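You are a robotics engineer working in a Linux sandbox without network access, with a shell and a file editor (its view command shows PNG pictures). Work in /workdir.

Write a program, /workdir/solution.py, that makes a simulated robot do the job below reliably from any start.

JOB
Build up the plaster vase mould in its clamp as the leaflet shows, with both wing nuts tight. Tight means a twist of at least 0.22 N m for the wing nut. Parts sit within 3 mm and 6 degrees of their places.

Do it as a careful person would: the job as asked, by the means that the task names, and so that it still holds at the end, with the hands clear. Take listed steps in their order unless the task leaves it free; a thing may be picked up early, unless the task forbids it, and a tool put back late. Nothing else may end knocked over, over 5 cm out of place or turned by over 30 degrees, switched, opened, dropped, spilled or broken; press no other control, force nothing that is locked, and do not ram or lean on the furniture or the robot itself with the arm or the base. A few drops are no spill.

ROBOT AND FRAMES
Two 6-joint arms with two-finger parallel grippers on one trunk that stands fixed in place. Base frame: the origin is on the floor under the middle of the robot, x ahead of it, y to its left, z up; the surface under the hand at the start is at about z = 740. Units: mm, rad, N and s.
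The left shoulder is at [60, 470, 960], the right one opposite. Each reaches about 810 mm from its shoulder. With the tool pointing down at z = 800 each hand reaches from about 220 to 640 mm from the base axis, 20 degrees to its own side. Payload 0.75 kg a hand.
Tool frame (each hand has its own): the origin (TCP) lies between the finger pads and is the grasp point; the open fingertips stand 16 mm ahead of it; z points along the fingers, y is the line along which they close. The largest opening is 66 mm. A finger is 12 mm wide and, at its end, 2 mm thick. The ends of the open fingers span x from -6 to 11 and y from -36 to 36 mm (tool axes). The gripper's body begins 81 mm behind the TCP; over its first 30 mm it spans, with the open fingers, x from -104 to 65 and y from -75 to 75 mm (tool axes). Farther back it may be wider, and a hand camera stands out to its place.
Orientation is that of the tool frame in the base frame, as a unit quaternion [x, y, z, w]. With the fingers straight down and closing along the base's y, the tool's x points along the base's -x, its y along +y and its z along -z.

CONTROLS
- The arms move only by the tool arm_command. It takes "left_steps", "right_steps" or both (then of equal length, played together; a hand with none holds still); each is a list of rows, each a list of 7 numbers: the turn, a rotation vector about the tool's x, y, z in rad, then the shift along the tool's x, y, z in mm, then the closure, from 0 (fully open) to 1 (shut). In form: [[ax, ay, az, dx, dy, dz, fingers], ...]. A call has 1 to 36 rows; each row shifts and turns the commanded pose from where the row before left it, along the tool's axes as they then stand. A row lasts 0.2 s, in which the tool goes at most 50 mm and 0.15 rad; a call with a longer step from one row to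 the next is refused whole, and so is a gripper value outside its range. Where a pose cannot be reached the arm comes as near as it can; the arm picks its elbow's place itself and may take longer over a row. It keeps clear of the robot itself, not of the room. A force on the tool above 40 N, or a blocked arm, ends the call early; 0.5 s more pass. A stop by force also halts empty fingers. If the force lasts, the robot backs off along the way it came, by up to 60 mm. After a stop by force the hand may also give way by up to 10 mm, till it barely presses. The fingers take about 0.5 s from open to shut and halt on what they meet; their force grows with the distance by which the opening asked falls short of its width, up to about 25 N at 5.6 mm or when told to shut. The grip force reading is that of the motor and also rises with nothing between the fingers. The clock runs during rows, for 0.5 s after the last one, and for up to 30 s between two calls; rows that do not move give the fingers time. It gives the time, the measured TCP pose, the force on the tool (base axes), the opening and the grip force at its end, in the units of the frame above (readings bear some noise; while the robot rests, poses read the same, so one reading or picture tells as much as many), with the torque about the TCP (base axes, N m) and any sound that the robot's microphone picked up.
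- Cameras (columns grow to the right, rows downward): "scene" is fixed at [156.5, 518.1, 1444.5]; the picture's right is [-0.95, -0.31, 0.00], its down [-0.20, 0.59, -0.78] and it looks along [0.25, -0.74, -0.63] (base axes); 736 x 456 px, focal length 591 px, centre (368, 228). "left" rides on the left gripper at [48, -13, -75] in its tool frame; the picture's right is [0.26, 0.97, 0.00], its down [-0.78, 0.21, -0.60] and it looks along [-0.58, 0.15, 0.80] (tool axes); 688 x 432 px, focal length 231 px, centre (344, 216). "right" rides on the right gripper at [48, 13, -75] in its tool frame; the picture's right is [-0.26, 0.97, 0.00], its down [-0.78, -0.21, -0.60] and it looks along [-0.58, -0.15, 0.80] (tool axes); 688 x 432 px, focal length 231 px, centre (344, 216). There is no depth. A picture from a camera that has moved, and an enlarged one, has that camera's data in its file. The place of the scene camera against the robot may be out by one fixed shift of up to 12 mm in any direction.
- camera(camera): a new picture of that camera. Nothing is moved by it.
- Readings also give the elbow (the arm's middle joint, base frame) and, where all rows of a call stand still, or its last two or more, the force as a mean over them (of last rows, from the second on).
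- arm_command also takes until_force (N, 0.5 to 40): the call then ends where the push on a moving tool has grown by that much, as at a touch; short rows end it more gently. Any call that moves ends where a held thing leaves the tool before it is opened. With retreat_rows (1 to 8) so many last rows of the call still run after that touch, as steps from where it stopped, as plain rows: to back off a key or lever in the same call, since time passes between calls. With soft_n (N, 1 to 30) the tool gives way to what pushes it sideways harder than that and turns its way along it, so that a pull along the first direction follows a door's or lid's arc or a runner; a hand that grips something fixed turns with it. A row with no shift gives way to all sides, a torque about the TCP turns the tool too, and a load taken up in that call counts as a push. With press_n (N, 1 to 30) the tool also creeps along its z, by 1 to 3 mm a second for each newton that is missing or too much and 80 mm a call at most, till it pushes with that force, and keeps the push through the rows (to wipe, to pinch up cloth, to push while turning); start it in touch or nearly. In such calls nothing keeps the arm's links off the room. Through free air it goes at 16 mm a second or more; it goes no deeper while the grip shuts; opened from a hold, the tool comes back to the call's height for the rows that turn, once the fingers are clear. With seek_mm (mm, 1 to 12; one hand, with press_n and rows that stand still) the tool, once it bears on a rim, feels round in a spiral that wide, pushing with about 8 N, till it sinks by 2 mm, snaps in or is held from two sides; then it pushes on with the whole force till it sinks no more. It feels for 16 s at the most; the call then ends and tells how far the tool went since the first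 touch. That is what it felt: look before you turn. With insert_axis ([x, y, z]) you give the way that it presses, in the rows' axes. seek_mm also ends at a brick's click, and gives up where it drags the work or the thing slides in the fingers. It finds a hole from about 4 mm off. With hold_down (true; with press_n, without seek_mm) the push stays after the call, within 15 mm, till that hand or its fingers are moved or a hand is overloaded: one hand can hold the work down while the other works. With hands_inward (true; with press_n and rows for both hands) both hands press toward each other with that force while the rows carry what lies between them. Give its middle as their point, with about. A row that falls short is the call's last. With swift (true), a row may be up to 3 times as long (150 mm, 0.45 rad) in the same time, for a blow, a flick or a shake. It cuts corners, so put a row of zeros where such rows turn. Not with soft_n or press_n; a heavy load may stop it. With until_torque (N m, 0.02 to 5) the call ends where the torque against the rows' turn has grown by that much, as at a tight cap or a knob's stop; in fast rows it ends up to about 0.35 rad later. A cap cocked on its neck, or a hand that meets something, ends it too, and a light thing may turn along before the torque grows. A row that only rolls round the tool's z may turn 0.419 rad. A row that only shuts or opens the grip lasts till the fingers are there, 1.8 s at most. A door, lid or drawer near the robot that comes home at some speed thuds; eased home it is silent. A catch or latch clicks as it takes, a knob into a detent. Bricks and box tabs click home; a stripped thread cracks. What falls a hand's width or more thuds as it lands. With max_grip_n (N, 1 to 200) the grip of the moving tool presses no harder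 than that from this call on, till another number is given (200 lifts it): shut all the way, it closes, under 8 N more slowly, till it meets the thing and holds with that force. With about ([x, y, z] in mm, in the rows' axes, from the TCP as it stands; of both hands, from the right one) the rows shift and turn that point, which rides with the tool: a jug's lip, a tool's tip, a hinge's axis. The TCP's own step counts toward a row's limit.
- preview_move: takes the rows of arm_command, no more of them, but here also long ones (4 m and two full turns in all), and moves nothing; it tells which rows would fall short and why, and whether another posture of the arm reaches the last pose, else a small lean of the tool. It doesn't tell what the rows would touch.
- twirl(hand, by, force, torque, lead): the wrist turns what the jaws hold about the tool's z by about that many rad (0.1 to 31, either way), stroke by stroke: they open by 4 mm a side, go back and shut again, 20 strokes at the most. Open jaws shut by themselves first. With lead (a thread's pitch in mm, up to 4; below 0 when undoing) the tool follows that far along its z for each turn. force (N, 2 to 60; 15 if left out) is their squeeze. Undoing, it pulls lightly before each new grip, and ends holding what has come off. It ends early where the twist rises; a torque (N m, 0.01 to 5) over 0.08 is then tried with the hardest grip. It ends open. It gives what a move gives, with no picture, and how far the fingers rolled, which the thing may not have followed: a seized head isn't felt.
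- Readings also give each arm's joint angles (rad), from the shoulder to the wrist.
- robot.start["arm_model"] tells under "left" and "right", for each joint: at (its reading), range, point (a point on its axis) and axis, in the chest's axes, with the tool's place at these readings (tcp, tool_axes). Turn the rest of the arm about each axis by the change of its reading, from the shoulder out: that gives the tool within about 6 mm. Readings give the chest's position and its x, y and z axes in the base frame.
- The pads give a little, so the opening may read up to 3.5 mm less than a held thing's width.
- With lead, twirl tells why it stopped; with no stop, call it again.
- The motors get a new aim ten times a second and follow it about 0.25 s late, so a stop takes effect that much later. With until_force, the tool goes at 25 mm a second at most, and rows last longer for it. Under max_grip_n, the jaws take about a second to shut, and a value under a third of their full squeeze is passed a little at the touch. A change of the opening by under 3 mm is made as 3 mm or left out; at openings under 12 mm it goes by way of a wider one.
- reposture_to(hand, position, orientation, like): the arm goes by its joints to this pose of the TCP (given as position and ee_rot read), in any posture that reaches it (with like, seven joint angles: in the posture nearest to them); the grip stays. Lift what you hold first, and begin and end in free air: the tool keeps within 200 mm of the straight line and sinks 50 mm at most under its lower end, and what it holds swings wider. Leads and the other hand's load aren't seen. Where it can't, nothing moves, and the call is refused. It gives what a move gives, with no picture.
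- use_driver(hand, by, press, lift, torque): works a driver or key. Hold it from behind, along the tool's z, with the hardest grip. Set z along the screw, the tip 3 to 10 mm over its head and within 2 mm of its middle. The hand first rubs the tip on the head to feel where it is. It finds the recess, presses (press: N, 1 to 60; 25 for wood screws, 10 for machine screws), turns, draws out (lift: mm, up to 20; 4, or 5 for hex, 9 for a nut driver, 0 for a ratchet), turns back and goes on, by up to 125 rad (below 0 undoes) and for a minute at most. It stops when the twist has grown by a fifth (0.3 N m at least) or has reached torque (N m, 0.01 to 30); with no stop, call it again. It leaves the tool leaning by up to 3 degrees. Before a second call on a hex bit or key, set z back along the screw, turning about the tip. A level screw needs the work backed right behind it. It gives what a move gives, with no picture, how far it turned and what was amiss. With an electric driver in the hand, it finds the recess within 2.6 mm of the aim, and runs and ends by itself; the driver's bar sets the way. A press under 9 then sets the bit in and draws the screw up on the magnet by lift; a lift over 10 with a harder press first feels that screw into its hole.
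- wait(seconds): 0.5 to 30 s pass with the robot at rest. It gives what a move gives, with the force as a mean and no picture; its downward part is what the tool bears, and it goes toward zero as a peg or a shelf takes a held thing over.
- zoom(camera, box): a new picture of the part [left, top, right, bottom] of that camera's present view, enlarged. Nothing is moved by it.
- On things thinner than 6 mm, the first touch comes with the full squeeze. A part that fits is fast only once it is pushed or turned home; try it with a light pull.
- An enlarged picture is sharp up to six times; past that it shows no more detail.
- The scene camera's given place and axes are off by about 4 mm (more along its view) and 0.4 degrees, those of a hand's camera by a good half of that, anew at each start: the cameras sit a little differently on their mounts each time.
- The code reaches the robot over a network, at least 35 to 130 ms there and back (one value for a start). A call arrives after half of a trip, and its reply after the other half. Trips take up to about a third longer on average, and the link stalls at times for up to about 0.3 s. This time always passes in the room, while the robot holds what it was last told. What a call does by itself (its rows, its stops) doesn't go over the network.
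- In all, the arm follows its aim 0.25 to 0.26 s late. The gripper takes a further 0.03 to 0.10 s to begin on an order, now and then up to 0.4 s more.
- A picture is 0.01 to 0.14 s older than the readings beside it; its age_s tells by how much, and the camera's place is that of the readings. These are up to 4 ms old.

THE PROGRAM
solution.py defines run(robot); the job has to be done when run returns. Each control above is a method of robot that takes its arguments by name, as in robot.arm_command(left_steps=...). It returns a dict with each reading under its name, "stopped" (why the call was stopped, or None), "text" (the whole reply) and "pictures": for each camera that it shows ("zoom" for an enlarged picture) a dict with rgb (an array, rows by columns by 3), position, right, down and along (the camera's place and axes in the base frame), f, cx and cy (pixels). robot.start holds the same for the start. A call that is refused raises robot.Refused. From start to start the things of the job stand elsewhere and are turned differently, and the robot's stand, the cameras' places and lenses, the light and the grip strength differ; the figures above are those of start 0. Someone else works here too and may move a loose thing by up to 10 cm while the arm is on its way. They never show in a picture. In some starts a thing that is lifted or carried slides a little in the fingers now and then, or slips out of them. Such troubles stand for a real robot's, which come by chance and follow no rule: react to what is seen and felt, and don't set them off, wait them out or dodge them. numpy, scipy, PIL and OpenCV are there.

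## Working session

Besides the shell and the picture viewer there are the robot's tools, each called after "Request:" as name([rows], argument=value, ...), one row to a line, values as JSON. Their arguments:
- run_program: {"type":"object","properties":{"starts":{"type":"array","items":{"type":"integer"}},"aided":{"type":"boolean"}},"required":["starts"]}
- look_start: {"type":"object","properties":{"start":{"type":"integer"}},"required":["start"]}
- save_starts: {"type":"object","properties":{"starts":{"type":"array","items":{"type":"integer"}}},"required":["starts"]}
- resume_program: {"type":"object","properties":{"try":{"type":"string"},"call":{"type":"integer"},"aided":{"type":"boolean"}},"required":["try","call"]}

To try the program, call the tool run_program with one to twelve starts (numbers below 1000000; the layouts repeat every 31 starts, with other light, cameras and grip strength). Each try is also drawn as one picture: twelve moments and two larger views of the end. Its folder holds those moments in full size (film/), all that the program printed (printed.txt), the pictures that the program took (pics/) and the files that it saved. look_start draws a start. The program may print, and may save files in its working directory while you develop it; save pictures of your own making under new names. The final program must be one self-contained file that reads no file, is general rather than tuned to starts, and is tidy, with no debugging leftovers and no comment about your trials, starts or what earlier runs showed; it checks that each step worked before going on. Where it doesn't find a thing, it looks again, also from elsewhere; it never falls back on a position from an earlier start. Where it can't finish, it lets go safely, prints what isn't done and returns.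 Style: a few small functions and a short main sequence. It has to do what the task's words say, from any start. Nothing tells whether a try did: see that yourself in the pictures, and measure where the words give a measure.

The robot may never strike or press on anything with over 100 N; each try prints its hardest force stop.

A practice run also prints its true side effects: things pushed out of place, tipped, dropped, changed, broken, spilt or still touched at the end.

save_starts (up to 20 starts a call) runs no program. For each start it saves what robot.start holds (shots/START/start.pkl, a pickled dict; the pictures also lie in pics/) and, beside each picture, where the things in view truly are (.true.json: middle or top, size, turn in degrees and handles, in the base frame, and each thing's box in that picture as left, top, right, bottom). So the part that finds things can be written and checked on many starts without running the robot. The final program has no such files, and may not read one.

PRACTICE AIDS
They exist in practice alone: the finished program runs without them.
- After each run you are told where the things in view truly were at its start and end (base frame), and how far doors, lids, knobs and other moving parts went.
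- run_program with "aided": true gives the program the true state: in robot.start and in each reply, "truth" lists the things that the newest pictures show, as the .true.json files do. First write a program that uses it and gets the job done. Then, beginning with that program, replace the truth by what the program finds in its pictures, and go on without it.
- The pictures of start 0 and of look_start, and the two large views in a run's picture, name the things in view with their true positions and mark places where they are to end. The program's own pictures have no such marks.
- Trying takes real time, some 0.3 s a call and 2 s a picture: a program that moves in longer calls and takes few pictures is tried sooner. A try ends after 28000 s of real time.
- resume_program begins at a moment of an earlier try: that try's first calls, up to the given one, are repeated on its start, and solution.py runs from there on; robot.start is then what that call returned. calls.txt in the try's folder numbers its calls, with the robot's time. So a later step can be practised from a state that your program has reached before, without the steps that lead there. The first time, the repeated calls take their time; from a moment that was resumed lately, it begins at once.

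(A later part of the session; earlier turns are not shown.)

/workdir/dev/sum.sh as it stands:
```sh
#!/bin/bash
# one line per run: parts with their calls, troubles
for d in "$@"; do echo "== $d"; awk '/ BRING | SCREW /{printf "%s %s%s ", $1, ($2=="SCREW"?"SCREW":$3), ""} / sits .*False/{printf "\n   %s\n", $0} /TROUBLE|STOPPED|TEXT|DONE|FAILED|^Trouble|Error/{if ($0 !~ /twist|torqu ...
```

Request:
run_program(starts=[3,9,15,16,17,0,1,2,5,6,7,8], aided=true)

```text
start 3: the program ran to its end; ended at 1493 s after 656 calls; force stops 0; side effects: none; picture: runs/024_start3/film.png
truly, at the start (base frame, mm): plaster foot piece middle [553.0, -277.0, 754.0], turned -102.0 degrees; plaster mould half middle [548.0, 121.0, 780.0], turned -98.0 degrees; plaster mould half middle [465.0, 127.0, 780.0], turned 103.0 degrees; mould band middle [340.0, -315.0, 748.0], turned 19.0 degrees; plaster pouring collar middle [303.0, 187.0, 754.0], turned 4.0 degrees; clamp bar middle [317.0, -76.0, 747.0], turned -87.0 degrees; wing nut middle [311.0, 128.0, 748.0], turned 9.0 degrees; wing nut middle [383.0, 6.0, 748.0], turned 59.0 degrees; firing rod middle [405.0, 261.0, 763.0], turned 0.0 degrees; drilled post middle [545.0, 300.0, 838.0], turned -90.0 degrees; firing rod middle [405.0, 301.0, 763.0], turned 0.0 degrees; firing rod middle [405.0, 341.0, 763.0], turned 0.0 degrees; rod rest middle [450.0, 300.0, 753.0], turned -90.0 degrees; square foot middle [470.0, 460.0, 759.0], turned -90.0 degrees; mould leaflet middle [722.0, -130.0, 873.0], turned -90.0 degrees
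truly, at the end (base frame, mm): plaster foot piece middle [489.0, -79.0, 772.0], turned -90.0 degrees; plaster mould half middle [507.0, -79.0, 816.0], turned -91.0 degrees; plaster mould half middle [470.0, -79.0, 816.0], turned 90.0 degrees; mould band middle [488.0, -79.0, 829.0], turned -91.0 degrees; plaster pouring collar middle [489.0, -78.0, 863.0], turned -79.0 degrees; clamp bar middle [490.0, -80.0, 885.0], turned 90.0 degrees; wing nut middle [314.0, 105.0, 747.0], turned -91.0 degrees; wing nut middle [490.0, -162.0, 903.0], turned 149.0 degrees; firing rod middle [405.0, 341.0, 763.0], turned 0.0 degrees; firing rod middle [405.0, 301.0, 763.0], turned 0.0 degrees; firing rod middle [405.0, 261.0, 763.0], turned 0.0 degrees; square foot middle [470.0, 460.0, 759.0], turned -90.0 degrees; drilled post middle [545.0, 300.0, 838.0], turned -90.0 degrees; rod rest middle [450.0, 300.0, 753.0], turned -90.0 degrees
Not finished: found no way to move the wing nut. Not in place: wing nut. The wing nuts are not both tight.

start 9: the program ran to its end; ended at 1662 s after 741 calls; force stops 0; side effects: none; picture: runs/024_start9/film.png
truly, at the start (base frame, mm): plaster foot piece middle [509.0, -202.0, 754.0], turned 83.0 degrees; plaster mould half middle [515.0, 197.0, 780.0], turned -39.0 degrees; plaster mould half middle [524.0, 287.0, 780.0], turned 3.0 degrees; mould band middle [301.0, -195.0, 748.0], turned 69.0 degrees; plaster pouring collar middle [360.0, 208.0, 754.0], turned -23.0 degrees; clamp bar middle [266.0, 0.0, 747.0], turned -92.0 degrees; wing nut middle [331.0, 129.0, 748.0], turned 4.0 degrees; wing nut middle [335.0, 282.0, 748.0], turned 126.0 degrees; drilled post middle [495.0, 400.0, 838.0], turned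 -90.0 degrees; firing rod middle [355.0, 361.0, 763.0], turned 0.0 degrees; firing rod middle [355.0, 401.0, 763.0], turned 0.0 degrees; firing rod middle [355.0, 441.0, 763.0], turned 0.0 degrees; rod rest middle [400.0, 400.0, 753.0], turned -90.0 degrees; mould leaflet middle [698.0, -27.0, 873.0], turned -90.0 degrees; square foot middle [420.0, 560.0, 759.0], turned -90.0 degrees; carton leaflet middle [711.0, 410.0, 873.0], turned 90.0 degrees
truly, at the end (base frame, mm): plaster foot piece middle [439.0, 19.0, 772.0], turned 90.0 degrees; plaster mould half middle [420.0, 19.0, 816.0], turned 90.0 degrees; plaster mould half middle [457.0, 19.0, 816.0], turned -90.0 degrees; mould band middle [438.0, 19.0, 829.0], turned -90.0 degrees; plaster pouring collar middle [439.0, 20.0, 863.0], turned 48.0 degrees; clamp bar middle [440.0, 20.0, 885.0], turned 89.0 degrees; wing nut middle [440.0, -62.0, 903.0], turned 153.0 degrees; wing nut middle [440.0, 102.0, 903.0], turned 83.0 degrees; drilled post middle [495.0, 400.0, 838.0], turned -90.0 degrees; square foot middle [420.0, 560.0, 759.0], turned -90.0 degrees
The mould is built up in its clamp and both wing nuts are tight.

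start 15: the program ran to its end; ended at 445 s after 219 calls; force stops 0; side effects: none; picture: runs/024_start15/film.png
truly, at the start (base frame, mm): plaster foot piece middle [536.0, -151.0, 754.0], turned -25.0 degrees; plaster mould half middle [516.0, 210.0, 780.0], turned 60.0 degrees; plaster mould half middle [388.0, 188.0, 780.0], turned -25.0 degrees; mould band middle [343.0, -164.0, 748.0], turned -87.0 degrees; plaster pouring collar middle [378.0, 288.0, 754.0], turned -114.0 degrees; clamp bar middle [302.0, 11.0, 747.0], turned -83.0 degrees; wing nut middle [306.0, -244.0, 748.0], turned 0.0 degrees; wing nut middle [301.0, 166.0, 748.0], turned -2.0 degrees; firing rod middle [405.0, 361.0, 763.0], turned 0.0 degrees; firing rod middle [405.0, 401.0, 763.0], turned 0.0 degrees; drilled post middle [545.0, 400.0, 838.0], turned -90.0 degrees; rod rest middle [450.0, 400.0, 753.0], turned -90.0 degrees; firing rod middle [405.0, 441.0, 763.0], turned 0.0 degrees; mould leaflet middle [739.0, -35.0, 873.0], turned -90.0 degrees
truly, at the end (base frame, mm): plaster foot piece middle [489.0, 19.0, 772.0], turned -90.0 degrees; plaster mould half middle [475.0, 259.0, 780.0], turned 26.0 degrees; plaster mould half middle [388.0, 188.0, 780.0], turned -25.0 degrees; mould band middle [343.0, -164.0, 748.0], turned -87.0 degrees; plaster pouring collar middle [378.0, 288.0, 754.0], turned -114.0 degrees; clamp bar middle [302.0, 11.0, 747.0], turned -83.0 degrees; wing nut middle [306.0, -244.0, 748.0], turned 0.0 degrees; wing nut middle [301.0, 166.0, 748.0], turned -2.0 degrees; firing rod middle [405.0, 401.0, 763.0], turned 0.0 degrees; firing rod middle [405.0, 441.0, 763.0], turned 0.0 degrees; firing rod middle [405.0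, 361.0, 763.0], turned 0.0 degrees; drilled post middle [545.0, 400.0, 838.0], turned -90.0 degrees; rod rest middle [450.0, 400.0, 753.0], turned -90.0 degrees; square foot middle [470.0, 560.0, 759.0], turned -90.0 degrees
Not finished: the fingers missed the mould half. Not in place: bar, band, mould half, mould half, collar, wing nut, wing nut. The wing nuts are not both tight.

start 16: the program ran to its end; ended at 1173 s after 471 calls; force stops 3, the hardest at 42 N; side effects: none; picture: runs/024_start16/film.png
truly, at the start (base frame, mm): plaster foot piece middle [523.0, -118.0, 754.0], turned 98.0 degrees; plaster mould half middle [470.0, 284.0, 780.0], turned 147.0 degrees; plaster mould half middle [515.0, 196.0, 780.0], turned 176.0 degrees; mould band middle [319.0, -112.0, 748.0], turned 23.0 degrees; plaster pouring collar middle [282.0, 277.0, 754.0], turned 3.0 degrees; clamp bar middle [276.0, 85.0, 747.0], turned -90.0 degrees; wing nut middle [338.0, 45.0, 748.0], turned 168.0 degrees; wing nut middle [564.0, -1.0, 748.0], turned 112.0 degrees; firing rod middle [355.0, 410.0, 763.0], turned 0.0 degrees; drilled post middle [495.0, 450.0, 838.0], turned -90.0 degrees
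truly, at the end (base frame, mm): plaster foot piece middle [441.0, 71.0, 772.0], turned -90.0 degrees; plaster mould half middle [423.0, 71.0, 816.0], turned 90.0 degrees; plaster mould half middle [460.0, 71.0, 816.0], turned -90.0 degrees; mould band middle [441.0, 71.0, 829.0], turned 90.0 degrees; plaster pouring collar middle [442.0, 72.0, 863.0], turned -118.0 degrees; clamp bar middle [441.0, 70.0, 885.0], turned 90.0 degrees; wing nut middle [338.0, 45.0, 748.0], turned 168.0 degrees; wing nut middle [440.0, -12.0, 910.0], turned 48.0 degrees; firing rod middle [355.0, 410.0, 763.0], turned 0.0 degrees; firing rod middle [355.0, 450.0, 763.0], turned 0.0 degrees; rod rest middle [400.0, 450.0, 753.0], turned -90.0 degrees
truly, parts that move: slab roller bed slides from 0 (shut) to 480 (open) mm: 0 at the start, 0 to 0 on the way, 0 at the end
Not finished: the wing nut was not found. Not in place: wing nut, wing nut. The wing nuts are not both tight.

start 17: the program ran to its end; ended at 2211 s after 1098 calls; force stops 2, the hardest at 40 N; side effects: none; picture: runs/024_start17/film.png
truly, at the start (base frame, mm): plaster foot piece middle [627.0, -331.0, 754.0], turned -51.0 degrees; plaster mould half middle [668.0, 120.0, 780.0], turned -96.0 degrees; plaster mould half middle [531.0, 124.0, 780.0], turned -73.0 degrees; mould band middle [476.0, -299.0, 748.0], turned -97.0 degrees; plaster pouring collar middle [430.0, 131.0, 754.0], turned -170.0 degrees; clamp bar middle [383.0, -100.0, 747.0], turned 68.0 degrees; wing nut middle [401.0, 49.0, 748.0], turned -84.0 degrees; wing nut middle [365.0, -259.0, 748.0], turned -52.0 degrees; firing rod middle [455.0, 210.0, 763.0], turned 0.0 degrees; firing rod middle [455.0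, 250.0, 763.0], turned 0.0 degrees; firing rod middle [455.0, 290.0, 763.0], turned 0.0 degrees; drilled post middle [595.0, 250.0, 838.0], turned -90.0 degrees; rod rest middle [500.0, 250.0, 753.0], turned -90.0 degrees
truly, at the end (base frame, mm): plaster foot piece middle [541.0, -129.0, 772.0], turned -90.0 degrees; plaster mould half middle [560.0, -129.0, 816.0], turned -91.0 degrees; plaster mould half middle [523.0, -129.0, 816.0], turned 89.0 degrees; mould band middle [542.0, -129.0, 829.0], turned -91.0 degrees; plaster pouring collar middle [544.0, -129.0, 863.0], turned 150.0 degrees; clamp bar middle [540.0, -130.0, 885.0], turned -90.0 degrees; wing nut middle [540.0, -48.0, 903.0], turned -71.0 degrees; wing nut middle [540.0, -212.0, 903.0], turned 44.0 degrees; firing rod middle [455.0, 210.0, 763.0], turned 0.0 degrees
truly, parts that move: brown post carton front top flap turns from 90 (shut) to 0 (open) degrees: 0 at the start, 0 to 0 on the way, 0 at the end; brown post carton left top flap turns from 90 (shut) to 0 (open) degrees: 0 at the start, 0 to 0 on the way, 0 at the end
The mould is built up in its clamp and both wing nuts are tight.

start 0: the program ran to its end; ended at 1729 s after 742 calls; force stops 0; side effects: none; picture: runs/024_start0/film.png
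truly, at the start (base frame, mm): plaster foot piece middle [536.0, -338.0, 754.0], turned -92.0 degrees; plaster mould half middle [522.0, 110.0, 780.0], turned -50.0 degrees; plaster mould half middle [486.0, 21.0, 780.0], turned 177.0 degrees; mould band middle [322.0, -350.0, 748.0], turned 98.0 degrees; plaster pouring collar middle [341.0, 78.0, 754.0], turned 76.0 degrees; clamp bar middle [258.0, -137.0, 747.0], turned -95.0 degrees; wing nut middle [332.0, 0.0, 748.0], turned 118.0 degrees; wing nut middle [550.0, -73.0, 748.0], turned -128.0 degrees; firing rod middle [355.0, 211.0, 763.0], turned 0.0 degrees; drilled post middle [495.0, 250.0, 838.0], turned -90.0 degrees; firing rod middle [355.0, 251.0, 763.0], turned 0.0 degrees; mould leaflet middle [695.0, -187.0, 873.0], turned -91.0 degrees; firing rod middle [355.0, 291.0, 763.0], turned 0.0 degrees; rod rest middle [400.0, 250.0, 753.0], turned -90.0 degrees
truly, at the end (base frame, mm): plaster foot piece middle [440.0, -130.0, 772.0], turned 90.0 degrees; plaster mould half middle [459.0, -130.0, 816.0], turned -90.0 degrees; plaster mould half middle [422.0, -130.0, 816.0], turned 90.0 degrees; mould band middle [441.0, -130.0, 829.0], turned -90.0 degrees; plaster pouring collar middle [441.0, -130.0, 863.0], turned 104.0 degrees; clamp bar middle [440.0, -131.0, 885.0], turned 90.0 degrees; wing nut middle [440.0, -48.0, 903.0], turned 80.0 degrees; wing nut middle [440.0, -212.0, 903.0], turned 155.0 degrees; firing rod middle [355.0, 211.0, 763.0], turned 0.0 degrees; rod rest middle [400.0, 250.0, 753.0], turned -90.0 degrees
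truly, parts that move: brown post carton left top flap turns from 90 (shut) to 0 (open) degrees: 0 at the start, 0 to 0 on the way, 0 at the end; brown post carton front top flap turns from 90 (shut) to 0 (open) degrees: 0 at the start, 0 to 0 on the way, 0 at the end
The mould is built up in its clamp and both wing nuts are tight.

start 1: the program ran to its end; ended at 2255 s after 955 calls; force stops 0; side effects: none; picture: runs/024_start1/film.png
truly, at the start (base frame, mm): plaster foot piece middle [546.0, -284.0, 754.0], turned 92.0 degrees; plaster mould half middle [568.0, 117.0, 780.0], turned 34.0 degrees; plaster mould half middle [447.0, 111.0, 780.0], turned 126.0 degrees; mould band middle [353.0, -256.0, 748.0], turned -116.0 degrees; plaster pouring collar middle [328.0, 111.0, 754.0], turned -86.0 degrees; clamp bar middle [330.0, -45.0, 747.0], turned -84.0 degrees; wing nut middle [577.0, -83.0, 748.0], turned -152.0 degrees; wing nut middle [328.0, 177.0, 748.0], turned -124.0 degrees; firing rod middle [405.0, 260.0, 763.0], turned 0.0 degrees; firing rod middle [405.0, 300.0, 763.0], turned 0.0 degrees; drilled post middle [545.0, 300.0, 838.0], turned -90.0 degrees; firing rod middle [405.0, 340.0, 763.0], turned 0.0 degrees; rod rest middle [450.0, 300.0, 753.0], turned -90.0 degrees
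truly, at the end (base frame, mm): plaster foot piece middle [491.0, -79.0, 772.0], turned 90.0 degrees; plaster mould half middle [473.0, -79.0, 816.0], turned 89.0 degrees; mould band middle [491.0, -80.0, 829.0], turned 90.0 degrees; plaster pouring collar middle [490.0, -79.0, 863.0], turned -108.0 degrees; clamp bar middle [489.0, -80.0, 885.0], turned -90.0 degrees; wing nut middle [490.0, -162.0, 903.0], turned 67.0 degrees; wing nut middle [490.0, 2.0, 903.0], turned 123.0 degrees; firing rod middle [405.0, 300.0, 763.0], turned 0.0 degrees; firing rod middle [405.0, 260.0, 763.0], turned 0.0 degrees; drilled post middle [545.0, 300.0, 838.0], turned -90.0 degrees; rod rest middle [450.0, 300.0, 753.0], turned -90.0 degrees
The mould is built up in its clamp and both wing nuts are tight.

start 2: the program ran to its end; ended at 1881 s after 847 calls; force stops 0; side effects: none; picture: runs/024_start2/film.png
truly, at the start (base frame, mm): plaster foot piece middle [558.0, -212.0, 754.0], turned -85.0 degrees; plaster mould half middle [517.0, 87.0, 780.0], turned -19.0 degrees; plaster mould half middle [408.0, 211.0, 780.0], turned -46.0 degrees; mould band middle [328.0, -201.0, 748.0], turned -118.0 degrees; plaster pouring collar middle [513.0, 216.0, 754.0], turned 38.0 degrees; clamp bar middle [305.0, 9.0, 747.0], turned -116.0 degrees; wing nut middle [553.0, -20.0, 748.0], turned -162.0 degrees; wing nut middle [405.0, 119.0, 748.0], turned 50.0 degrees; firing rod middle [355.0, 311.0, 763.0], turned 0.0 degrees; firing rod middle [355.0, 351.0, 763.0], turned 0.0 degrees; drilled post middle [495.0, 350.0, 838.0], turned -90.0 degrees; firing rod middle [355.0, 391.0, 763.0], turned 0.0 degrees; rod rest middle [400.0, 350.0, 753.0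], turned -90.0 degrees; mould leaflet middle [728.0, -84.0, 873.0], turned -86.0 degrees
truly, at the end (base frame, mm): plaster foot piece middle [440.0, -31.0, 772.0], turned -90.0 degrees; plaster mould half middle [458.0, -31.0, 816.0], turned -90.0 degrees; plaster mould half middle [422.0, -30.0, 816.0], turned 90.0 degrees; mould band middle [440.0, -31.0, 829.0], turned 90.0 degrees; plaster pouring collar middle [441.0, -31.0, 863.0], turned -46.0 degrees; clamp bar middle [440.0, -31.0, 885.0], turned 90.0 degrees; wing nut middle [440.0, -112.0, 903.0], turned -159.0 degrees; wing nut middle [440.0, 52.0, 903.0], turned -173.0 degrees; firing rod middle [355.0, 391.0, 763.0], turned 0.0 degrees; firing rod middle [355.0, 351.0, 763.0], turned 0.0 degrees; firing rod middle [355.0, 311.0, 763.0], turned 0.0 degrees; drilled post middle [495.0, 350.0, 838.0], turned -90.0 degrees; rod rest middle [400.0, 350.0, 753.0], turned -90.0 degrees; square foot middle [420.0, 510.0, 759.0], turned -90.0 degrees
The mould is built up in its clamp and both wing nuts are tight.

start 5: the program ran to its end; ended at 1759 s after 719 calls; force stops 0; side effects: none; picture: runs/024_start5/film.png
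truly, at the start (base frame, mm): plaster foot piece middle [518.0, -220.0, 754.0], turned -3.0 degrees; plaster mould half middle [534.0, 228.0, 780.0], turned 15.0 degrees; plaster mould half middle [355.0, 188.0, 780.0], turned 144.0 degrees; mould band middle [302.0, -197.0, 748.0], turned -19.0 degrees; plaster pouring collar middle [551.0, 124.0, 754.0], turned 136.0 degrees; clamp bar middle [295.0, 17.0, 747.0], turned 86.0 degrees; wing nut middle [271.0, 228.0, 748.0], turned 117.0 degrees; wing nut middle [546.0, 16.0, 748.0], turned -123.0 degrees; firing rod middle [355.0, 310.0, 763.0], turned 0.0 degrees; drilled post middle [495.0, 350.0, 838.0], turned -90.0 degrees; firing rod middle [355.0, 350.0, 763.0], turned 0.0 degrees; firing rod middle [355.0, 390.0, 763.0], turned 0.0 degrees; rod rest middle [400.0, 350.0, 753.0], turned -90.0 degrees
truly, at the end (base frame, mm): plaster foot piece middle [441.0, -31.0, 772.0], turned -90.0 degrees; plaster mould half middle [459.0, -31.0, 816.0], turned -90.0 degrees; plaster mould half middle [423.0, -31.0, 816.0], turned 90.0 degrees; mould band middle [441.0, -31.0, 829.0], turned 90.0 degrees; plaster pouring collar middle [440.0, -31.0, 863.0], turned 36.0 degrees; clamp bar middle [441.0, -30.0, 885.0], turned 90.0 degrees; wing nut middle [440.0, 52.0, 903.0], turned 57.0 degrees; wing nut middle [440.0, -112.0, 903.0], turned 155.0 degrees; firing rod middle [355.0, 390.0, 763.0], turned 0.0 degrees; firing rod middle [355.0, 350.0, 763.0], turned 0.0 degrees; firing rod middle [355.0, 310.0, 763.0], turned 0.0 degrees; drilled post middle [495.0, 350.0, 838.0], turned -90.0 degrees; rod rest middle [400.0, 350.0, 753.0], turned -90.0 degrees; square foot middle [420.0, 510.0, 759.0], turned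 -90.0 degrees
truly, parts that move: brown post carton back top flap turns from 90 (shut) to 0 (open) degrees: 0 at the start, 0 to 0 on the way, 0 at the end
The mould is built up in its clamp and both wing nuts are tight.

start 6: the program ran to its end; ended at 153 s after 34 calls; force stops 0; side effects: none; picture: runs/024_start6/film.png
truly, at the start (base frame, mm): plaster foot piece middle [565.0, -282.0, 754.0], turned -29.0 degrees; plaster mould half middle [385.0, -100.0, 780.0], turned -97.0 degrees; plaster mould half middle [458.0, 117.0, 780.0], turned 118.0 degrees; mould band middle [360.0, -263.0, 748.0], turned -149.0 degrees; plaster pouring collar middle [332.0, 184.0, 754.0], turned -161.0 degrees; clamp bar middle [309.0, -67.0, 747.0], turned -94.0 degrees; wing nut middle [622.0, 86.0, 748.0], turned -74.0 degrees; wing nut middle [573.0, -71.0, 748.0], turned -6.0 degrees; firing rod middle [405.0, 261.0, 763.0], turned 0.0 degrees; firing rod middle [405.0, 301.0, 763.0], turned 0.0 degrees; drilled post middle [545.0, 300.0, 838.0], turned -90.0 degrees; firing rod middle [405.0, 341.0, 763.0], turned 0.0 degrees; rod rest middle [450.0, 300.0, 753.0], turned -90.0 degrees
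truly, at the end (base frame, mm): plaster foot piece middle [565.0, -282.0, 754.0], turned -29.0 degrees; plaster mould half middle [385.0, -100.0, 780.0], turned -97.0 degrees; plaster mould half middle [458.0, 117.0, 780.0], turned 118.0 degrees; mould band middle [360.0, -263.0, 748.0], turned -149.0 degrees; clamp bar middle [309.0, -67.0, 747.0], turned -94.0 degrees; wing nut middle [604.0, 86.0, 748.0], turned 40.0 degrees; wing nut middle [573.0, -71.0, 748.0], turned -6.0 degrees; firing rod middle [405.0, 341.0, 763.0], turned 0.0 degrees; firing rod middle [405.0, 301.0, 763.0], turned 0.0 degrees; firing rod middle [405.0, 261.0, 763.0], turned 0.0 degrees; drilled post middle [545.0, 300.0, 838.0], turned -90.0 degrees; rod rest middle [450.0, 300.0, 753.0], turned -90.0 degrees
truly, parts that move: brown post carton front top flap turns from 90 (shut) to 0 (open) degrees: 0 at the start, 0 to 0 on the way, 0 at the end
Not finished: found no way to move the wing nut. Not in place: bar, band, foot piece, mould half, mould half, collar, wing nut, wing nut. The wing nuts are not both tight.

start 7: the program ran to its end; ended at 101 s after 22 calls; force stops 0; side effects: none; picture: runs/024_start7/film.png
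truly, at the start (base frame, mm): plaster foot piece middle [580.0, -95.0, 754.0], turned 96.0 degrees; plaster mould half middle [538.0, 260.0, 780.0], turned 175.0 degrees; plaster mould half middle [341.0, 312.0, 780.0], turned -46.0 degrees; mould band middle [419.0, -123.0, 748.0], turned 99.0 degrees; plaster pouring collar middle [397.0, 55.0, 754.0], turned 67.0 degrees; clamp bar middle [311.0, 100.0, 747.0], turned -91.0 degrees; wing nut middle [429.0, 250.0, 748.0], turned -31.0 degrees; wing nut middle [386.0, 199.0, 748.0], turned -12.0 degrees; drilled post middle [545.0, 450.0, 838.0], turned -90.0 degrees; firing rod middle [405.0, 410.0, 763.0], turned 0.0 degrees; firing rod middle [405.0, 450.0, 763.0], turned 0.0 degrees; rod rest middle [450.0, 450.0, 753.0], turned -90.0 degrees; firing rod middle [405.0, 490.0, 763.0], turned 0.0 degrees; square foot middle [470.0, 610.0, 759.0], turned -90.0 degrees; carton leaflet middle [761.0, 460.0, 873.0], turned 90.0 degrees
truly, at the end (base frame, mm): plaster foot piece middle [580.0, -95.0, 754.0], turned 96.0 degrees; plaster mould half middle [538.0, 260.0, 780.0], turned 175.0 degrees; plaster mould half middle [341.0, 312.0, 780.0], turned -46.0 degrees; mould band middle [419.0, -123.0, 748.0], turned 99.0 degrees; plaster pouring collar middle [397.0, 55.0, 754.0], turned 67.0 degrees; clamp bar middle [311.0, 100.0, 747.0], turned -91.0 degrees; wing nut middle [429.0, 250.0, 748.0], turned -31.0 degrees; wing nut middle [386.0, 199.0, 748.0], turned -12.0 degrees; firing rod middle [405.0, 410.0, 763.0], turned 0.0 degrees; firing rod middle [405.0, 450.0, 763.0], turned 0.0 degrees; firing rod middle [405.0, 490.0, 763.0], turned 0.0 degrees; drilled post middle [545.0, 450.0, 838.0],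 turned -90.0 degrees; rod rest middle [450.0, 450.0, 753.0], turned -90.0 degrees
Not finished: found no way to move the foot piece. Not in place: bar, band, foot piece, mould half, mould half, collar, wing nut, wing nut. The wing nuts are not both tight.

start 8: the program ran to its end; ended at 808 s after 338 calls; force stops 19, the hardest at 53 N; side effects: none; picture: runs/024_start8/film.png
truly, at the start (base frame, mm): plaster foot piece middle [517.0, -268.0, 754.0], turned -8.0 degrees; plaster mould half middle [591.0, 111.0, 780.0], turned 144.0 degrees; plaster mould half middle [383.0, 50.0, 780.0], turned 86.0 degrees; mould band middle [335.0, -303.0, 748.0], turned 89.0 degrees; plaster pouring collar middle [381.0, -125.0, 754.0], turned 122.0 degrees; clamp bar middle [304.0, -109.0, 747.0], turned -90.0 degrees; wing nut middle [594.0, -169.0, 748.0], turned -162.0 degrees; wing nut middle [429.0, -303.0, 748.0], turned -93.0 degrees; firing rod middle [405.0, 261.0, 763.0], turned 0.0 degrees; firing rod middle [405.0, 301.0, 763.0], turned 0.0 degrees; drilled post middle [545.0, 300.0, 838.0], turned -90.0 degrees; rod rest middle [450.0, 300.0, 753.0], turned -90.0 degrees; firing rod middle [405.0, 341.0, 763.0], turned 0.0 degrees
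truly, at the end (base frame, mm): plaster foot piece middle [491.0, -80.0, 772.0], turned 90.0 degrees; plaster mould half middle [509.0, -79.0, 816.0], turned -90.0 degrees; plaster mould half middle [472.0, -80.0, 816.0], turned 89.0 degrees; mould band middle [491.0, -80.0, 829.0], turned -90.0 degrees; plaster pouring collar middle [491.0, -80.0, 863.0], turned 152.0 degrees; clamp bar middle [375.0, -111.0, 747.0], turned 106.0 degrees; wing nut middle [306.0, 41.0, 748.0], turned 144.0 degrees; wing nut middle [378.0, -271.0, 748.0], turned 121.0 degrees; firing rod middle [405.0, 341.0, 763.0], turned 0.0 degrees; firing rod middle [405.0, 301.0, 763.0], turned 0.0 degrees; firing rod middle [405.0, 261.0, 763.0], turned 0.0 degrees; square foot middle [470.0, 460.0, 759.0], turned -90.0 degrees; drilled post middle [545.0, 300.0, 838.0], turned -90.0 degrees; rod rest middle [450.0, 300.0, 753.0], turned -90.0 degrees
truly, parts that move: brown post carton front top flap turns from 90 (shut) to 0 (open) degrees: 0 at the start, 0 to 0 on the way, 0 at the end; brown post carton left top flap turns from 90 (shut) to 0 (open) degrees: 0 at the start, 0 to 0 on the way, 0 at the end
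Not finished: the right arm was stopped: stopped in row 6 (right hand): the force on the tool passed its limit at 49 N (the readings are from after the stop); the commanded pose is now the measured one. Not in place: wing nut, wing nut. The wing nuts are not both tight.
```

```bash
cd /workdir; dev/sum.sh 024_start{3,15,16,6,7,8} | cut -c1-260
```

```text
== 024_start3
21 foot 
    55   sits foot piece False [ 0.8 -2.   2.6 -0.2  0.2  0.2]
    57   sits foot piece False [ 0.9 -1.3  2.  -0.1  0.2  0. ]
    57 TROUBLE the foot piece does not sit right
88 mould 152 mould 
   231   sits mould half False [-3.4  3.3  3.7  2.1  2.4 -0.3]
   233   sits mould half False [-1.5  4.4  2.8  1.3  1.   0.2]
   233 TROUBLE the mould half does not sit right
   270   sits mould half False [ 0.5  2.9  0.7  2.5 -0.1 -0.3]
   272   sits mould half False [0.1 5.  0.8 0.3 0.  1.4]
272 mould 306 band 
   364   sits band False [ 3.   3.6 -0.6 -8.6 -3.5  1.8]
   366   sits band False [  1.6   4.1  14.4 -25.7   0.1   1.4]
   366 TROUBLE the band does not sit right
404 collar 442 bar 480 wing 521 SCREW 
   629 STOPPED arm_command stopped in row 3 (right hand): the held thing left the tool; the commanded pose is now the measured one
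632 wing 
   654 TROUBLE the wing nut is not where it was
   654 TROUBLE found no way to move the wing nut
   654 FAILED Traceback (most recent call last):
       _build(w); log('DONE')

== 024_start15
21 foot 94 mould 
   124 TROUBLE the fingers missed the mould half
   135 TROUBLE the fingers missed the mould half
   145 TROUBLE the fingers missed the mould half
   155 TROUBLE the fingers missed the mould half
   165 TROUBLE the fingers missed the mould half
   175 TROUBLE the fingers missed the mould half
   187 TROUBLE the mould half has slid in the fingers
   207 TROUBLE the fingers missed the mould half
   217 FAILED Traceback (most recent call last):
       _build(w); log('DONE')

== 024_start16
20 wing 
    34 STOPPED arm_command stopped in row 4 (left hand): the held thing left the tool; the commanded pose is now the measured one
    34 TROUBLE the left arm was stopped: stopped in row 4 (left hand): the held thing left the tool; the commanded pose is now the me
72 foot 125 mould 157 mould 
   189   sits mould half False [ 1.1  2.8  0.5  1.4 -0.5  0.1]
191 band 225 collar 
   235 STOPPED arm_command stopped in row 8 (left hand): the held thing left the tool; the commanded pose is now the measured one
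   235 TEXT heard: thud
   235 TROUBLE the left arm was stopped: stopped in row 8 (left hand): the held thing left the tool; the commanded pose is now the me
291 bar 323 wing 
   362 STOPPED arm_command stopped in row 2 (right hand): the force on the tool passed its limit at 40 N (the readings are from after
   362 TROUBLE the right arm was stopped: stopped in row 2 (right hand): the force on the tool passed its limit at 40 N (the readings
   397 STOPPED arm_command stopped in row 10 (right hand): the force on the tool passed its limit at 41 N (the readings are from afte
   397 TROUBLE the right arm was stopped: stopped in row 10 (right hand): the force on the tool passed its limit at 41 N (the reading
   398 STOPPED arm_command stopped in row 4 (right hand): the force on the tool passed its limit at 42 N (the readings are from after
   398 TROUBLE the right arm was stopped: stopped in row 4 (right hand): the force on the tool passed its limit at 42 N (the readings
   409 STOPPED arm_command stopped in row 7 (left hand): the held thing left the tool; the commanded pose is now the measured one
   409 TROUBLE the left arm was stopped: stopped in row 7 (left hand): the held thing left the tool; the commanded pose is now the me
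   470 FAILED Traceback (most recent call last):
       _build(w); log('DONE')

== 024_start6
22 wing 
    32 TROUBLE the wing nut is not where it was
    32 TROUBLE found no way to move the wing nut
    32 FAILED Traceback (most recent call last):
       _build(w); log('DONE')

== 024_start7
21 foot 
    21 TROUBLE found no way to move the foot piece
    21 FAILED Traceback (most recent call last):
       _build(w); log('DONE')

== 024_start8
22 wing 46 foot 75 mould 134 mould 
   163   sits mould half False [ 0.3 -1.3  9.9 -2.2 -3.2  0.2]
165 band 
   197   sits band False [ 0.2  0.3  8.1  5.8 -1.  -0.7]
199 collar 258 bar 295 wing 
   305 STOPPED arm_command stopped in row 27 (right hand): the force on the tool passed its limit at 46 N (the readings are from afte
   306 STOPPED arm_command stopped in row 9 (right hand): the force on the tool passed its limit at 46 N (the readings are from after
   306 TROUBLE the right arm was stopped: stopped in row 9 (right hand): the force on the tool passed its limit at 46 N (the readings
   307 STOPPED arm_command stopped in row 8 (right hand): the force on the tool passed its limit at 46 N (the readings are from after
   308 STOPPED arm_command stopped in row 8 (right hand): the force on the tool passed its limit at 44 N (the readings are from after
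   308 TROUBLE the right arm was stopped: stopped in row 8 (right hand): the force on the tool passed its limit at 44 N (the readings
   309 STOPPED arm_command stopped in row 7 (right hand): the force on the tool passed its limit at 43 N (the readings are from after
   310 STOPPED arm_command stopped in row 7 (right hand): the force on the tool passed its limit at 44 N (the readings are from after
   310 TROUBLE the right arm was stopped: stopped in row 7 (right hand): the force on the tool passed its limit at 44 N (the readings
   311 STOPPED arm_command stopped in row 7 (right hand): the force on the tool passed its limit at 47 N (the readings are from after
   312 STOPPED arm_command stopped in row 7 (right hand): the force on the tool passed its limit at 47 N (the readings are from after
   312 TROUBLE the right arm was stopped: stopped in row 7 (right hand): the force on the tool passed its limit at 47 N (the readings
   313 STOPPED arm_command stopped in row 6 (right hand): the force on the tool passed its limit at 47 N (the readings are from after
   314 STOPPED arm_command stopped in row 7 (right hand): the force on the tool passed its limit at 47 N (the readings are from after
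   314 TROUBLE the right arm was stopped: stopped in row 7 (right hand): the force on the tool passed its limit at 47 N (the readings
   315 STOPPED arm_command stopped in row 6 (right hand): the force on the tool passed its limit at 47 N (the readings are from after
   316 STOPPED arm_command stopped in row 6 (right hand): the force on the tool passed its limit at 51 N (the readings are from after
   316 TROUBLE the right arm was stopped: stopped in row 6 (right hand): the force on the tool passed its limit at 51 N (the readings
   317 STOPPED arm_command stopped in row 6 (right hand): the force on the tool passed its limit at 47 N (the readings are from after
   318 STOPPED arm_command stopped in row 6 (right hand): the force on the tool passed its limit at 49 N (the readings are from after
   318 TROUBLE the right arm was stopped: stopped in row 6 (right hand): the force on the tool passed its limit at 49 N (the readings
   319 STOPPED arm_command stopped in row 6 (right hand): the force on the tool passed its limit at 47 N (the readings are from after
   320 STOPPED arm_command stopped in row 6 (right hand): the force on the tool passed its limit at 49 N (the readings are from after
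   320 FAILED Traceback (most recent call last):
       _build(w); log('DONE')
   324 STOPPED arm_command stopped in row 8 (right hand): the force on the tool passed its limit at 53 N (the readings are from after
   325 STOPPED arm_command stopped in row 11 (right hand): the force on the tool passed its limit at 51 N (the readings are from afte
   328 STOPPED arm_command stopped in row 6 (right hand): the force on the tool passed its limit at 40 N (the readings are from after
```

```bash
cd /workdir; dev/sum.sh 024_start{9,17,0,1,2,5} | cut -c1-260
```

```text
== 024_start9
21 foot 
   112   sits foot piece False [ 1.4 -1.6  2.5 -0.1  0.3  0.2]
   114   sits foot piece False [ 1.2 -1.1  1.2 -0.2 -0.2 -0. ]
   114 TROUBLE the foot piece does not sit right
151 mould 194 mould 
   209 TROUBLE the fingers missed the mould half
   249   sits mould half False [-0.8 -2.   1.1 -0.6  0.2  0.4]
251 band 288 collar 322 bar 373 wing 410 SCREW 537 wing 603 SCREW 
   718 STOPPED arm_command stopped in row 3 (left hand): the held thing left the tool; the commanded pose is now the measured one
721 SCREW 
   739 DONE

== 024_start17
22 foot 73 mould 
   102 TROUBLE the mould half is not where it was
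177 mould 
   215 STOPPED arm_command stopped in row 6 (right hand): the force on the tool passed its limit at 40 N (the readings are from after
   215 TROUBLE the right arm was stopped: stopped in row 6 (right hand): the force on the tool passed its limit at 40 N (the readings
   216 STOPPED arm_command stopped in row 5 (right hand): the arm was blocked; the commanded pose is now the measured one
   216 TROUBLE the right arm was stopped: stopped in row 5 (right hand): the arm was blocked; the commanded pose is now the measured 
   217 STOPPED arm_command stopped in row 6 (right hand): the force on the tool passed its limit at 40 N (the readings are from after
   218 STOPPED arm_command stopped in row 6 (right hand): the arm was blocked; the commanded pose is now the measured one
   218 TROUBLE the right arm was stopped: stopped in row 6 (right hand): the arm was blocked; the commanded pose is now the measured 
   222 TROUBLE the mould half has slid in the fingers
   248   sits mould half False [1.2 4.2 0.6 4.2 0.  0.4]
250 band 
   314 TROUBLE the band has slid in the fingers
   366   sits band False [-2.1  7.8  8.3 -6.9 -2.3 -1. ]
   368   sits band False [  2.    7.4  15.3 -26.4   2.4  -1.8]
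   368 TROUBLE the band does not sit right
   491   sits band False [-0.7  4.3 -0.1 -6.9 -6.2  0.8]
   493   sits band False [  1.9   9.3  13.5 -26.6   2.5  -0.4]
   493 TROUBLE the band does not sit right
569 collar 
   599   sits collar False [-2.1 -2.4 -2.1 -1.1  1.1  0.6]
   601   sits collar False [-1.2 -4.3 -3.  -2.  -0.1  1.4]
   601 TROUBLE the collar does not sit right
635 bar 684 wing 761 SCREW 881 wing 943 SCREW 1077 SCREW 
   1096 DONE

== 024_start0
22 wing 45 foot 85 mould 
   140   sits mould half False [-0.2  2.4  0.2  0.8  0.1  0.2]
142 mould 217 band 249 collar 284 bar 313 wing 354 SCREW 454 wing 519 SCREW 726 SCREW 
   740 DONE

== 024_start1
22 wing 
    27 TROUBLE the wing nut is not where it was
46 foot 79 mould 
    96 TROUBLE the fingers missed the mould half
227 mould 
   302   sits mould half False [ 1.  -1.1  8.8 -2.1 -3.2  0.8]
   304   sits mould half False [ 2.1  0.8  0.2  0.8 -0.4  0.1]
   304 TROUBLE the mould half does not sit right
   337   sits mould half False [ 0.8  3.  -0.9  2.6  0.1 -0.2]
339 band 369 collar 
   399   sits collar False [ 1.9  3.4 -2.5  1.5 -1.2 -0.4]
   401   sits collar False [ 0.1  3.5 -2.3  1.8  0.2 -0.7]
   401 TROUBLE the collar does not sit right
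   428   sits collar False [-0.4  3.5 -2.5  2.3  0.  -0.1]
   430   sits collar False [-2.2  3.8 -3.4  2.2  1.2 -0.4]
   430 TROUBLE the collar does not sit right
459 bar 497 wing 554 SCREW 663 wing 783 SCREW 
   921 TROUBLE the wing nut is not where it was
936 SCREW 
   953 DONE

== 024_start2
21 wing 43 foot 
    78   sits foot piece False [-3.3  2.7  7.2  3.2 -0.4 -0.1]
    80   sits foot piece False [-3.1 -0.3  3.4 -1.3 -1.9 -0.3]
    80 TROUBLE the foot piece does not sit right
   108   sits foot piece False [-3.3  1.6  4.5  1.3 -0.5  0.3]
110 mould 
   124 TROUBLE the fingers missed the mould half
208 mould 246 band 
   280 TROUBLE the band has slid in the fingers
   313   sits band False [-0.7  0.5  2.5  1.2 -6.2 -1.2]
   315   sits band False [-0.2 -0.2  2.6  1.2 -5.6 -1.5]
   315 TROUBLE the band does not sit right
   330 TROUBLE the band has slid in the fingers
   354 TROUBLE the band has slid in the fingers
   375   sits band False [ 1.   0.   7.7  6.1 -1.3 -0.8]
377 collar 416 bar 447 wing 
   453 TEXT left hand out of reach, approached as far as the arm can: row 3 (row 3: the arm would meet the robot's body; short by 4.0
508 SCREW 
   620 STOPPED arm_command stopped in row 3 (right hand): the held thing left the tool; the commanded pose is now the measured one
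623 wing 691 SCREW 
   827 STOPPED arm_command stopped in row 3 (left hand): the held thing left the tool; the commanded pose is now the measured one
830 SCREW 
   842 STOPPED arm_command stopped in row 3 (right hand): the held thing left the tool; the commanded pose is now the measured one
   845 DONE

== 024_start5
21 collar 40 wing 61 foot 
   105   sits foot piece False [-1.1  1.4  2.5  0.1 -0.3 -0.1]
   107   sits foot piece False [-1.6  0.7  1.2 -0.3  0.5 -0.4]
   107 TROUBLE the foot piece does not sit right
142 mould 
   147 TROUBLE the mould half is not where it was
177 mould 
   193 TROUBLE the mould half has slid in the fingers
249 band 281 collar 313 bar 350 wing 407 SCREW 511 wing 571 SCREW 701 SCREW 
   717 DONE
```

```bash
cd /workdir; cut -c1-170 runs/024_start7/log.txt | head -60; grep -n "" runs/024_start6/log.txt | cut -c1-170 | sed -n 20,80p
```

```text
  0 FIND_CLAMP  t0
  1   travel [ 2.3 -1.4 -4.3  0.8  1.3  0.2]
  2   travel [-1.   1.6 -3.  -0.1  0.3 -0.1]
  3 look r  dtool [ 0. -0.  0.  0. -0. -0.] 
  3   search clamp 0.55
  3 SURVEY  t26
  4   travel [ 1.2 -0.3  1.1  0.  -0.2  0.1]
  5 look r cl86 dtool [-0.7 -1.3  0.9  0.1 -0.   0.4] 
  6   travel [ 0.4 -0.7 -1.8 -0.6 -0.  -0.1]
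  7 look r cl82 dtool [ 0.1 -1.5  0.4  0.1  0.1  0. ] 
  8   travel [ 0.8 -0.2  2.4  0.1 -0.2 -0.1]
  9 look r cl80 dtool [ 1.3  0.4  0.9 -0.2 -0.2 -0.2] 
 10   travel [-0.7 -0.4 -3.  -0.6  0.3  0.4]
 11 look r cl95 dtool [ 0.5  0.2 -1.4  0.1  0.2  0. ] 
 12   travel [ 2.   3.2 -3.  -0.6  1.   0. ]
 14   travel [ 2.1  2.1  9.1 -1.  -0.6 -0.1]
 15 look l cl91 dtool [-1.   9.5 -4.5 -0.9  3.7  2.9] 
 16   travel [ 0.   0.8 -2.3  0.2  0.2 -0.4]
 17 look l cl92 dtool [-4.1  2.8 -0.3  0.3 -0.1  0.4] 
 18   travel [-0.5 -0.6  5.2 -0.4 -0.4  0.1]
 19 look l cl87 dtool [-0.1 -0.8  1.1 -0.2 -0.   0.1] 
 20   travel [-0.2 -0.2 -0.6  0.1  0.1  0. ]
 21 look l cl97 dtool [ 0.1 -0.4 -0.5 -0.1  0.1 -0.1] 
 21   search bar 0.76
 21   locate bar True [ 29.7 178.6   0.    0.    0.   -1. ]
 21   search band 0.57
 21   locate band True [-192.    71.5    0.     0.     0.     8.6]
 21   search foot piece 0.52
 21   locate foot piece True [-164.5  -90.3    0.    -0.     0.  -174.7]
 21   search mould half 0.42
 21   locate mould half True [ 229.7  162.3   -0.    -0.     0.  -136.9]
 21   search mould half 0.36
 21   locate mould half True [208.9 -50.3  -0.    0.    0.   84.3]
 21   search collar 0.61
 21   locate collar True [-14.7  93.    0.   -0.    0.  -78.7]
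 21   search wing nut 0.53
 21   locate wing nut True [139.3 102.5   8.4  65.4 -75.  -75.1]
 21   search wing nut 0.51
 21   locate wing nut True [190.   55.2   8.4  51.1 -92.1 -92.1]
 21 SAVED 21
 21 BRING foot piece t245
 21 TROUBLE found no way to move the foot piece
 21 TROUBLE found no way to move the foot piece
 21 TROUBLE found no way to move the foot piece
 21 TROUBLE found no way to move the foot piece
 21 TROUBLE found no way to move the foot piece
 21 TROUBLE found no way to move the foot piece
 21 TROUBLE found no way to move the foot piece
 21 FAILED Traceback (most recent call last):
  File "solution.py", line 1740, in build
    _build(w); log('DONE')
    ~~~~~~^^^
  File "solution.py", line 1604, in build
    bring(world, world.foot, seat[world.foot])
    ~~~~~^^^^^^^^^^^^^^^^^^^^^^^^^^^^^^^^^^^^^
  File "solution.py", line 1696, in g
    r = f(*a, **k); s = after(r, *a, **k)
  File "solution.py", line 1444, in bring
    arm, grasp, T, kind = plan(world, thing, seat.on() @ seat.places, direct, ahead)
                          ~~~~^^^^^^^^^^^^^^^^^^^^^^^^^^^^^^^^^^^^^^^^^^^^^^^^^^^^^^
20: 19   travel [ 0.9  0.7  4.2 -0.6 -0.4  0.1]
21: 20 look l cl95 dtool [-0.2 -0.1  0.1 -0.  -0.1  0. ] 
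22: 21   travel [ 0.   1.   0.4  0.1 -0.2 -0.2]
23: 22 look l cl97 dtool [-0.6  0.  -0.7 -0.1  0.2 -0. ] 
24: 22   search bar 0.82
25: 22   locate bar True [ 13.  181.5   0.   -0.   -0.  176. ]
26: 22   search band 0.60
27: 22   locate band True [-183.3  130.1   -0.    -0.    -0.   120.6]
28: 22   search foot piece 0.60
29: 22   locate foot piece True [-201.8  -75.5   -0.     0.    -0.    61.3]
30: 22   search mould half 0.47
31: 22   locate mould half True [205.9  15.8   0.    0.   -0.   28. ]
32: 22   search mould half 0.46
33: 22   locate mould half True [-17.9 123.1   0.   -0.   -0.  172.7]
34: 22   search collar 0.65
35: 22   locate collar True [264.8 157.2   0.   -0.   -0.  134.7]
36: 22   search wing nut 0.53
37: 22   locate wing nut True [ 169.3 -141.1    8.5   16.6 -118.8 -118.8]
38: 22   search wing nut 0.45
39: 22   locate wing nut True [ 19.4 -84.7   8.4  65.3 -75.2 -75.2]
40: 22   plan left table level w32 lean 35 t309
41: 22 SAVED 22
42: 22 BRING wing nut t309
43: 22   plan left table level w32 lean 35 t314
44: 22 PICK left wing nut w32 lean 35 tw 0 at [ 169.3 -141.1    8.5   16.6 -118.8 -118.8] t314
45: 23   travel [ 2.6  1.7  3.3 -0.2 -0.1  0.5]
46: 24 look l wi98 wi91 dtool [ 0.6 -1.8 -1.3 -0.1  0.2  0. ] 
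47: 25   move  miss [ 1.6  0.3  1.5 -0.2 -0.3  0.1] F [-9.1  6.4  3.2]
48: 26 look l wi94 wi93 dtool [-0.2  0.3  1.  -0.   0.1  0. ] 
49: 27   move  miss [-0.   0.2  1.5 -0.2 -0.3  0. ] F [-10.1   7.8   2.7]
50: 27   trim True [-0.   0.2  1.5 -0.2 -0.3  0. ]
51: 28   move  miss [ 0.7  0.5 -1.  -0.  -0.   0.1] F [-11.8   8.4   4.9]
52: 29   grip 0 -> 4.9 31.0N
53: 30   grip 48 -> 48.3 0.0N
54: 31   move  miss [ 0.4 -2.   7.3 -0.3 -0.4 -0.2] F [ 1.   0.4 -3.3]
55: 32 look l wi!42 wi96 dtool [-0.1  0.3 -0.3  0.1 -0.  -0. ] 
56: 32   search wing nut 0.47
57: 32   locate wing nut True [ 172.6 -109.4    8.4   91.7  -24.3  -55. ]
58: 32 TROUBLE the wing nut is not where it was
59: 32 TROUBLE found no way to move the wing nut
60: 32 TROUBLE found no way to move the wing nut
61: 32 TROUBLE found no way to move the wing nut
62: 32 TROUBLE found no way to move the wing nut
63: 32 TROUBLE found no way to move the wing nut
64: 32 TROUBLE found no way to move the wing nut
65: 32 FAILED Traceback (most recent call last):
66:  File "solution.py", line 1740, in build
67:    _build(w); log('DONE')
68:    ~~~~~~^^^
69:  File "solution.py", line 1603, in build
70:    fetch_forward(world, seat)
71:    ~~~~~~~~~~~~~^^^^^^^^^^^^^
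72:  File "solution.py", line 1584, in fetch_forward
73:    bring(world, thing, seat[thing], ahead)
74:    ~~~~~^^^^^^^^^^^^^^^^^^^^^^^^^^^^^^^^^^
75:  File "solution.py", line 1696, in g
76:    r = f(*a, **k); s = after(r, *a, **k)
77:  File "solution.py", line 1444, in bring
78:    arm, grasp, T, kind = plan(world, thing, seat.on() @ seat.places, direct, ahead)
79:                          ~~~~^^^^^^^^^^^^^^^^^^^^^^^^^^^^^^^^^^^^^^^^^^^^^^^^^^^^^^
80:  File "solution.py", line 1696, in g
```

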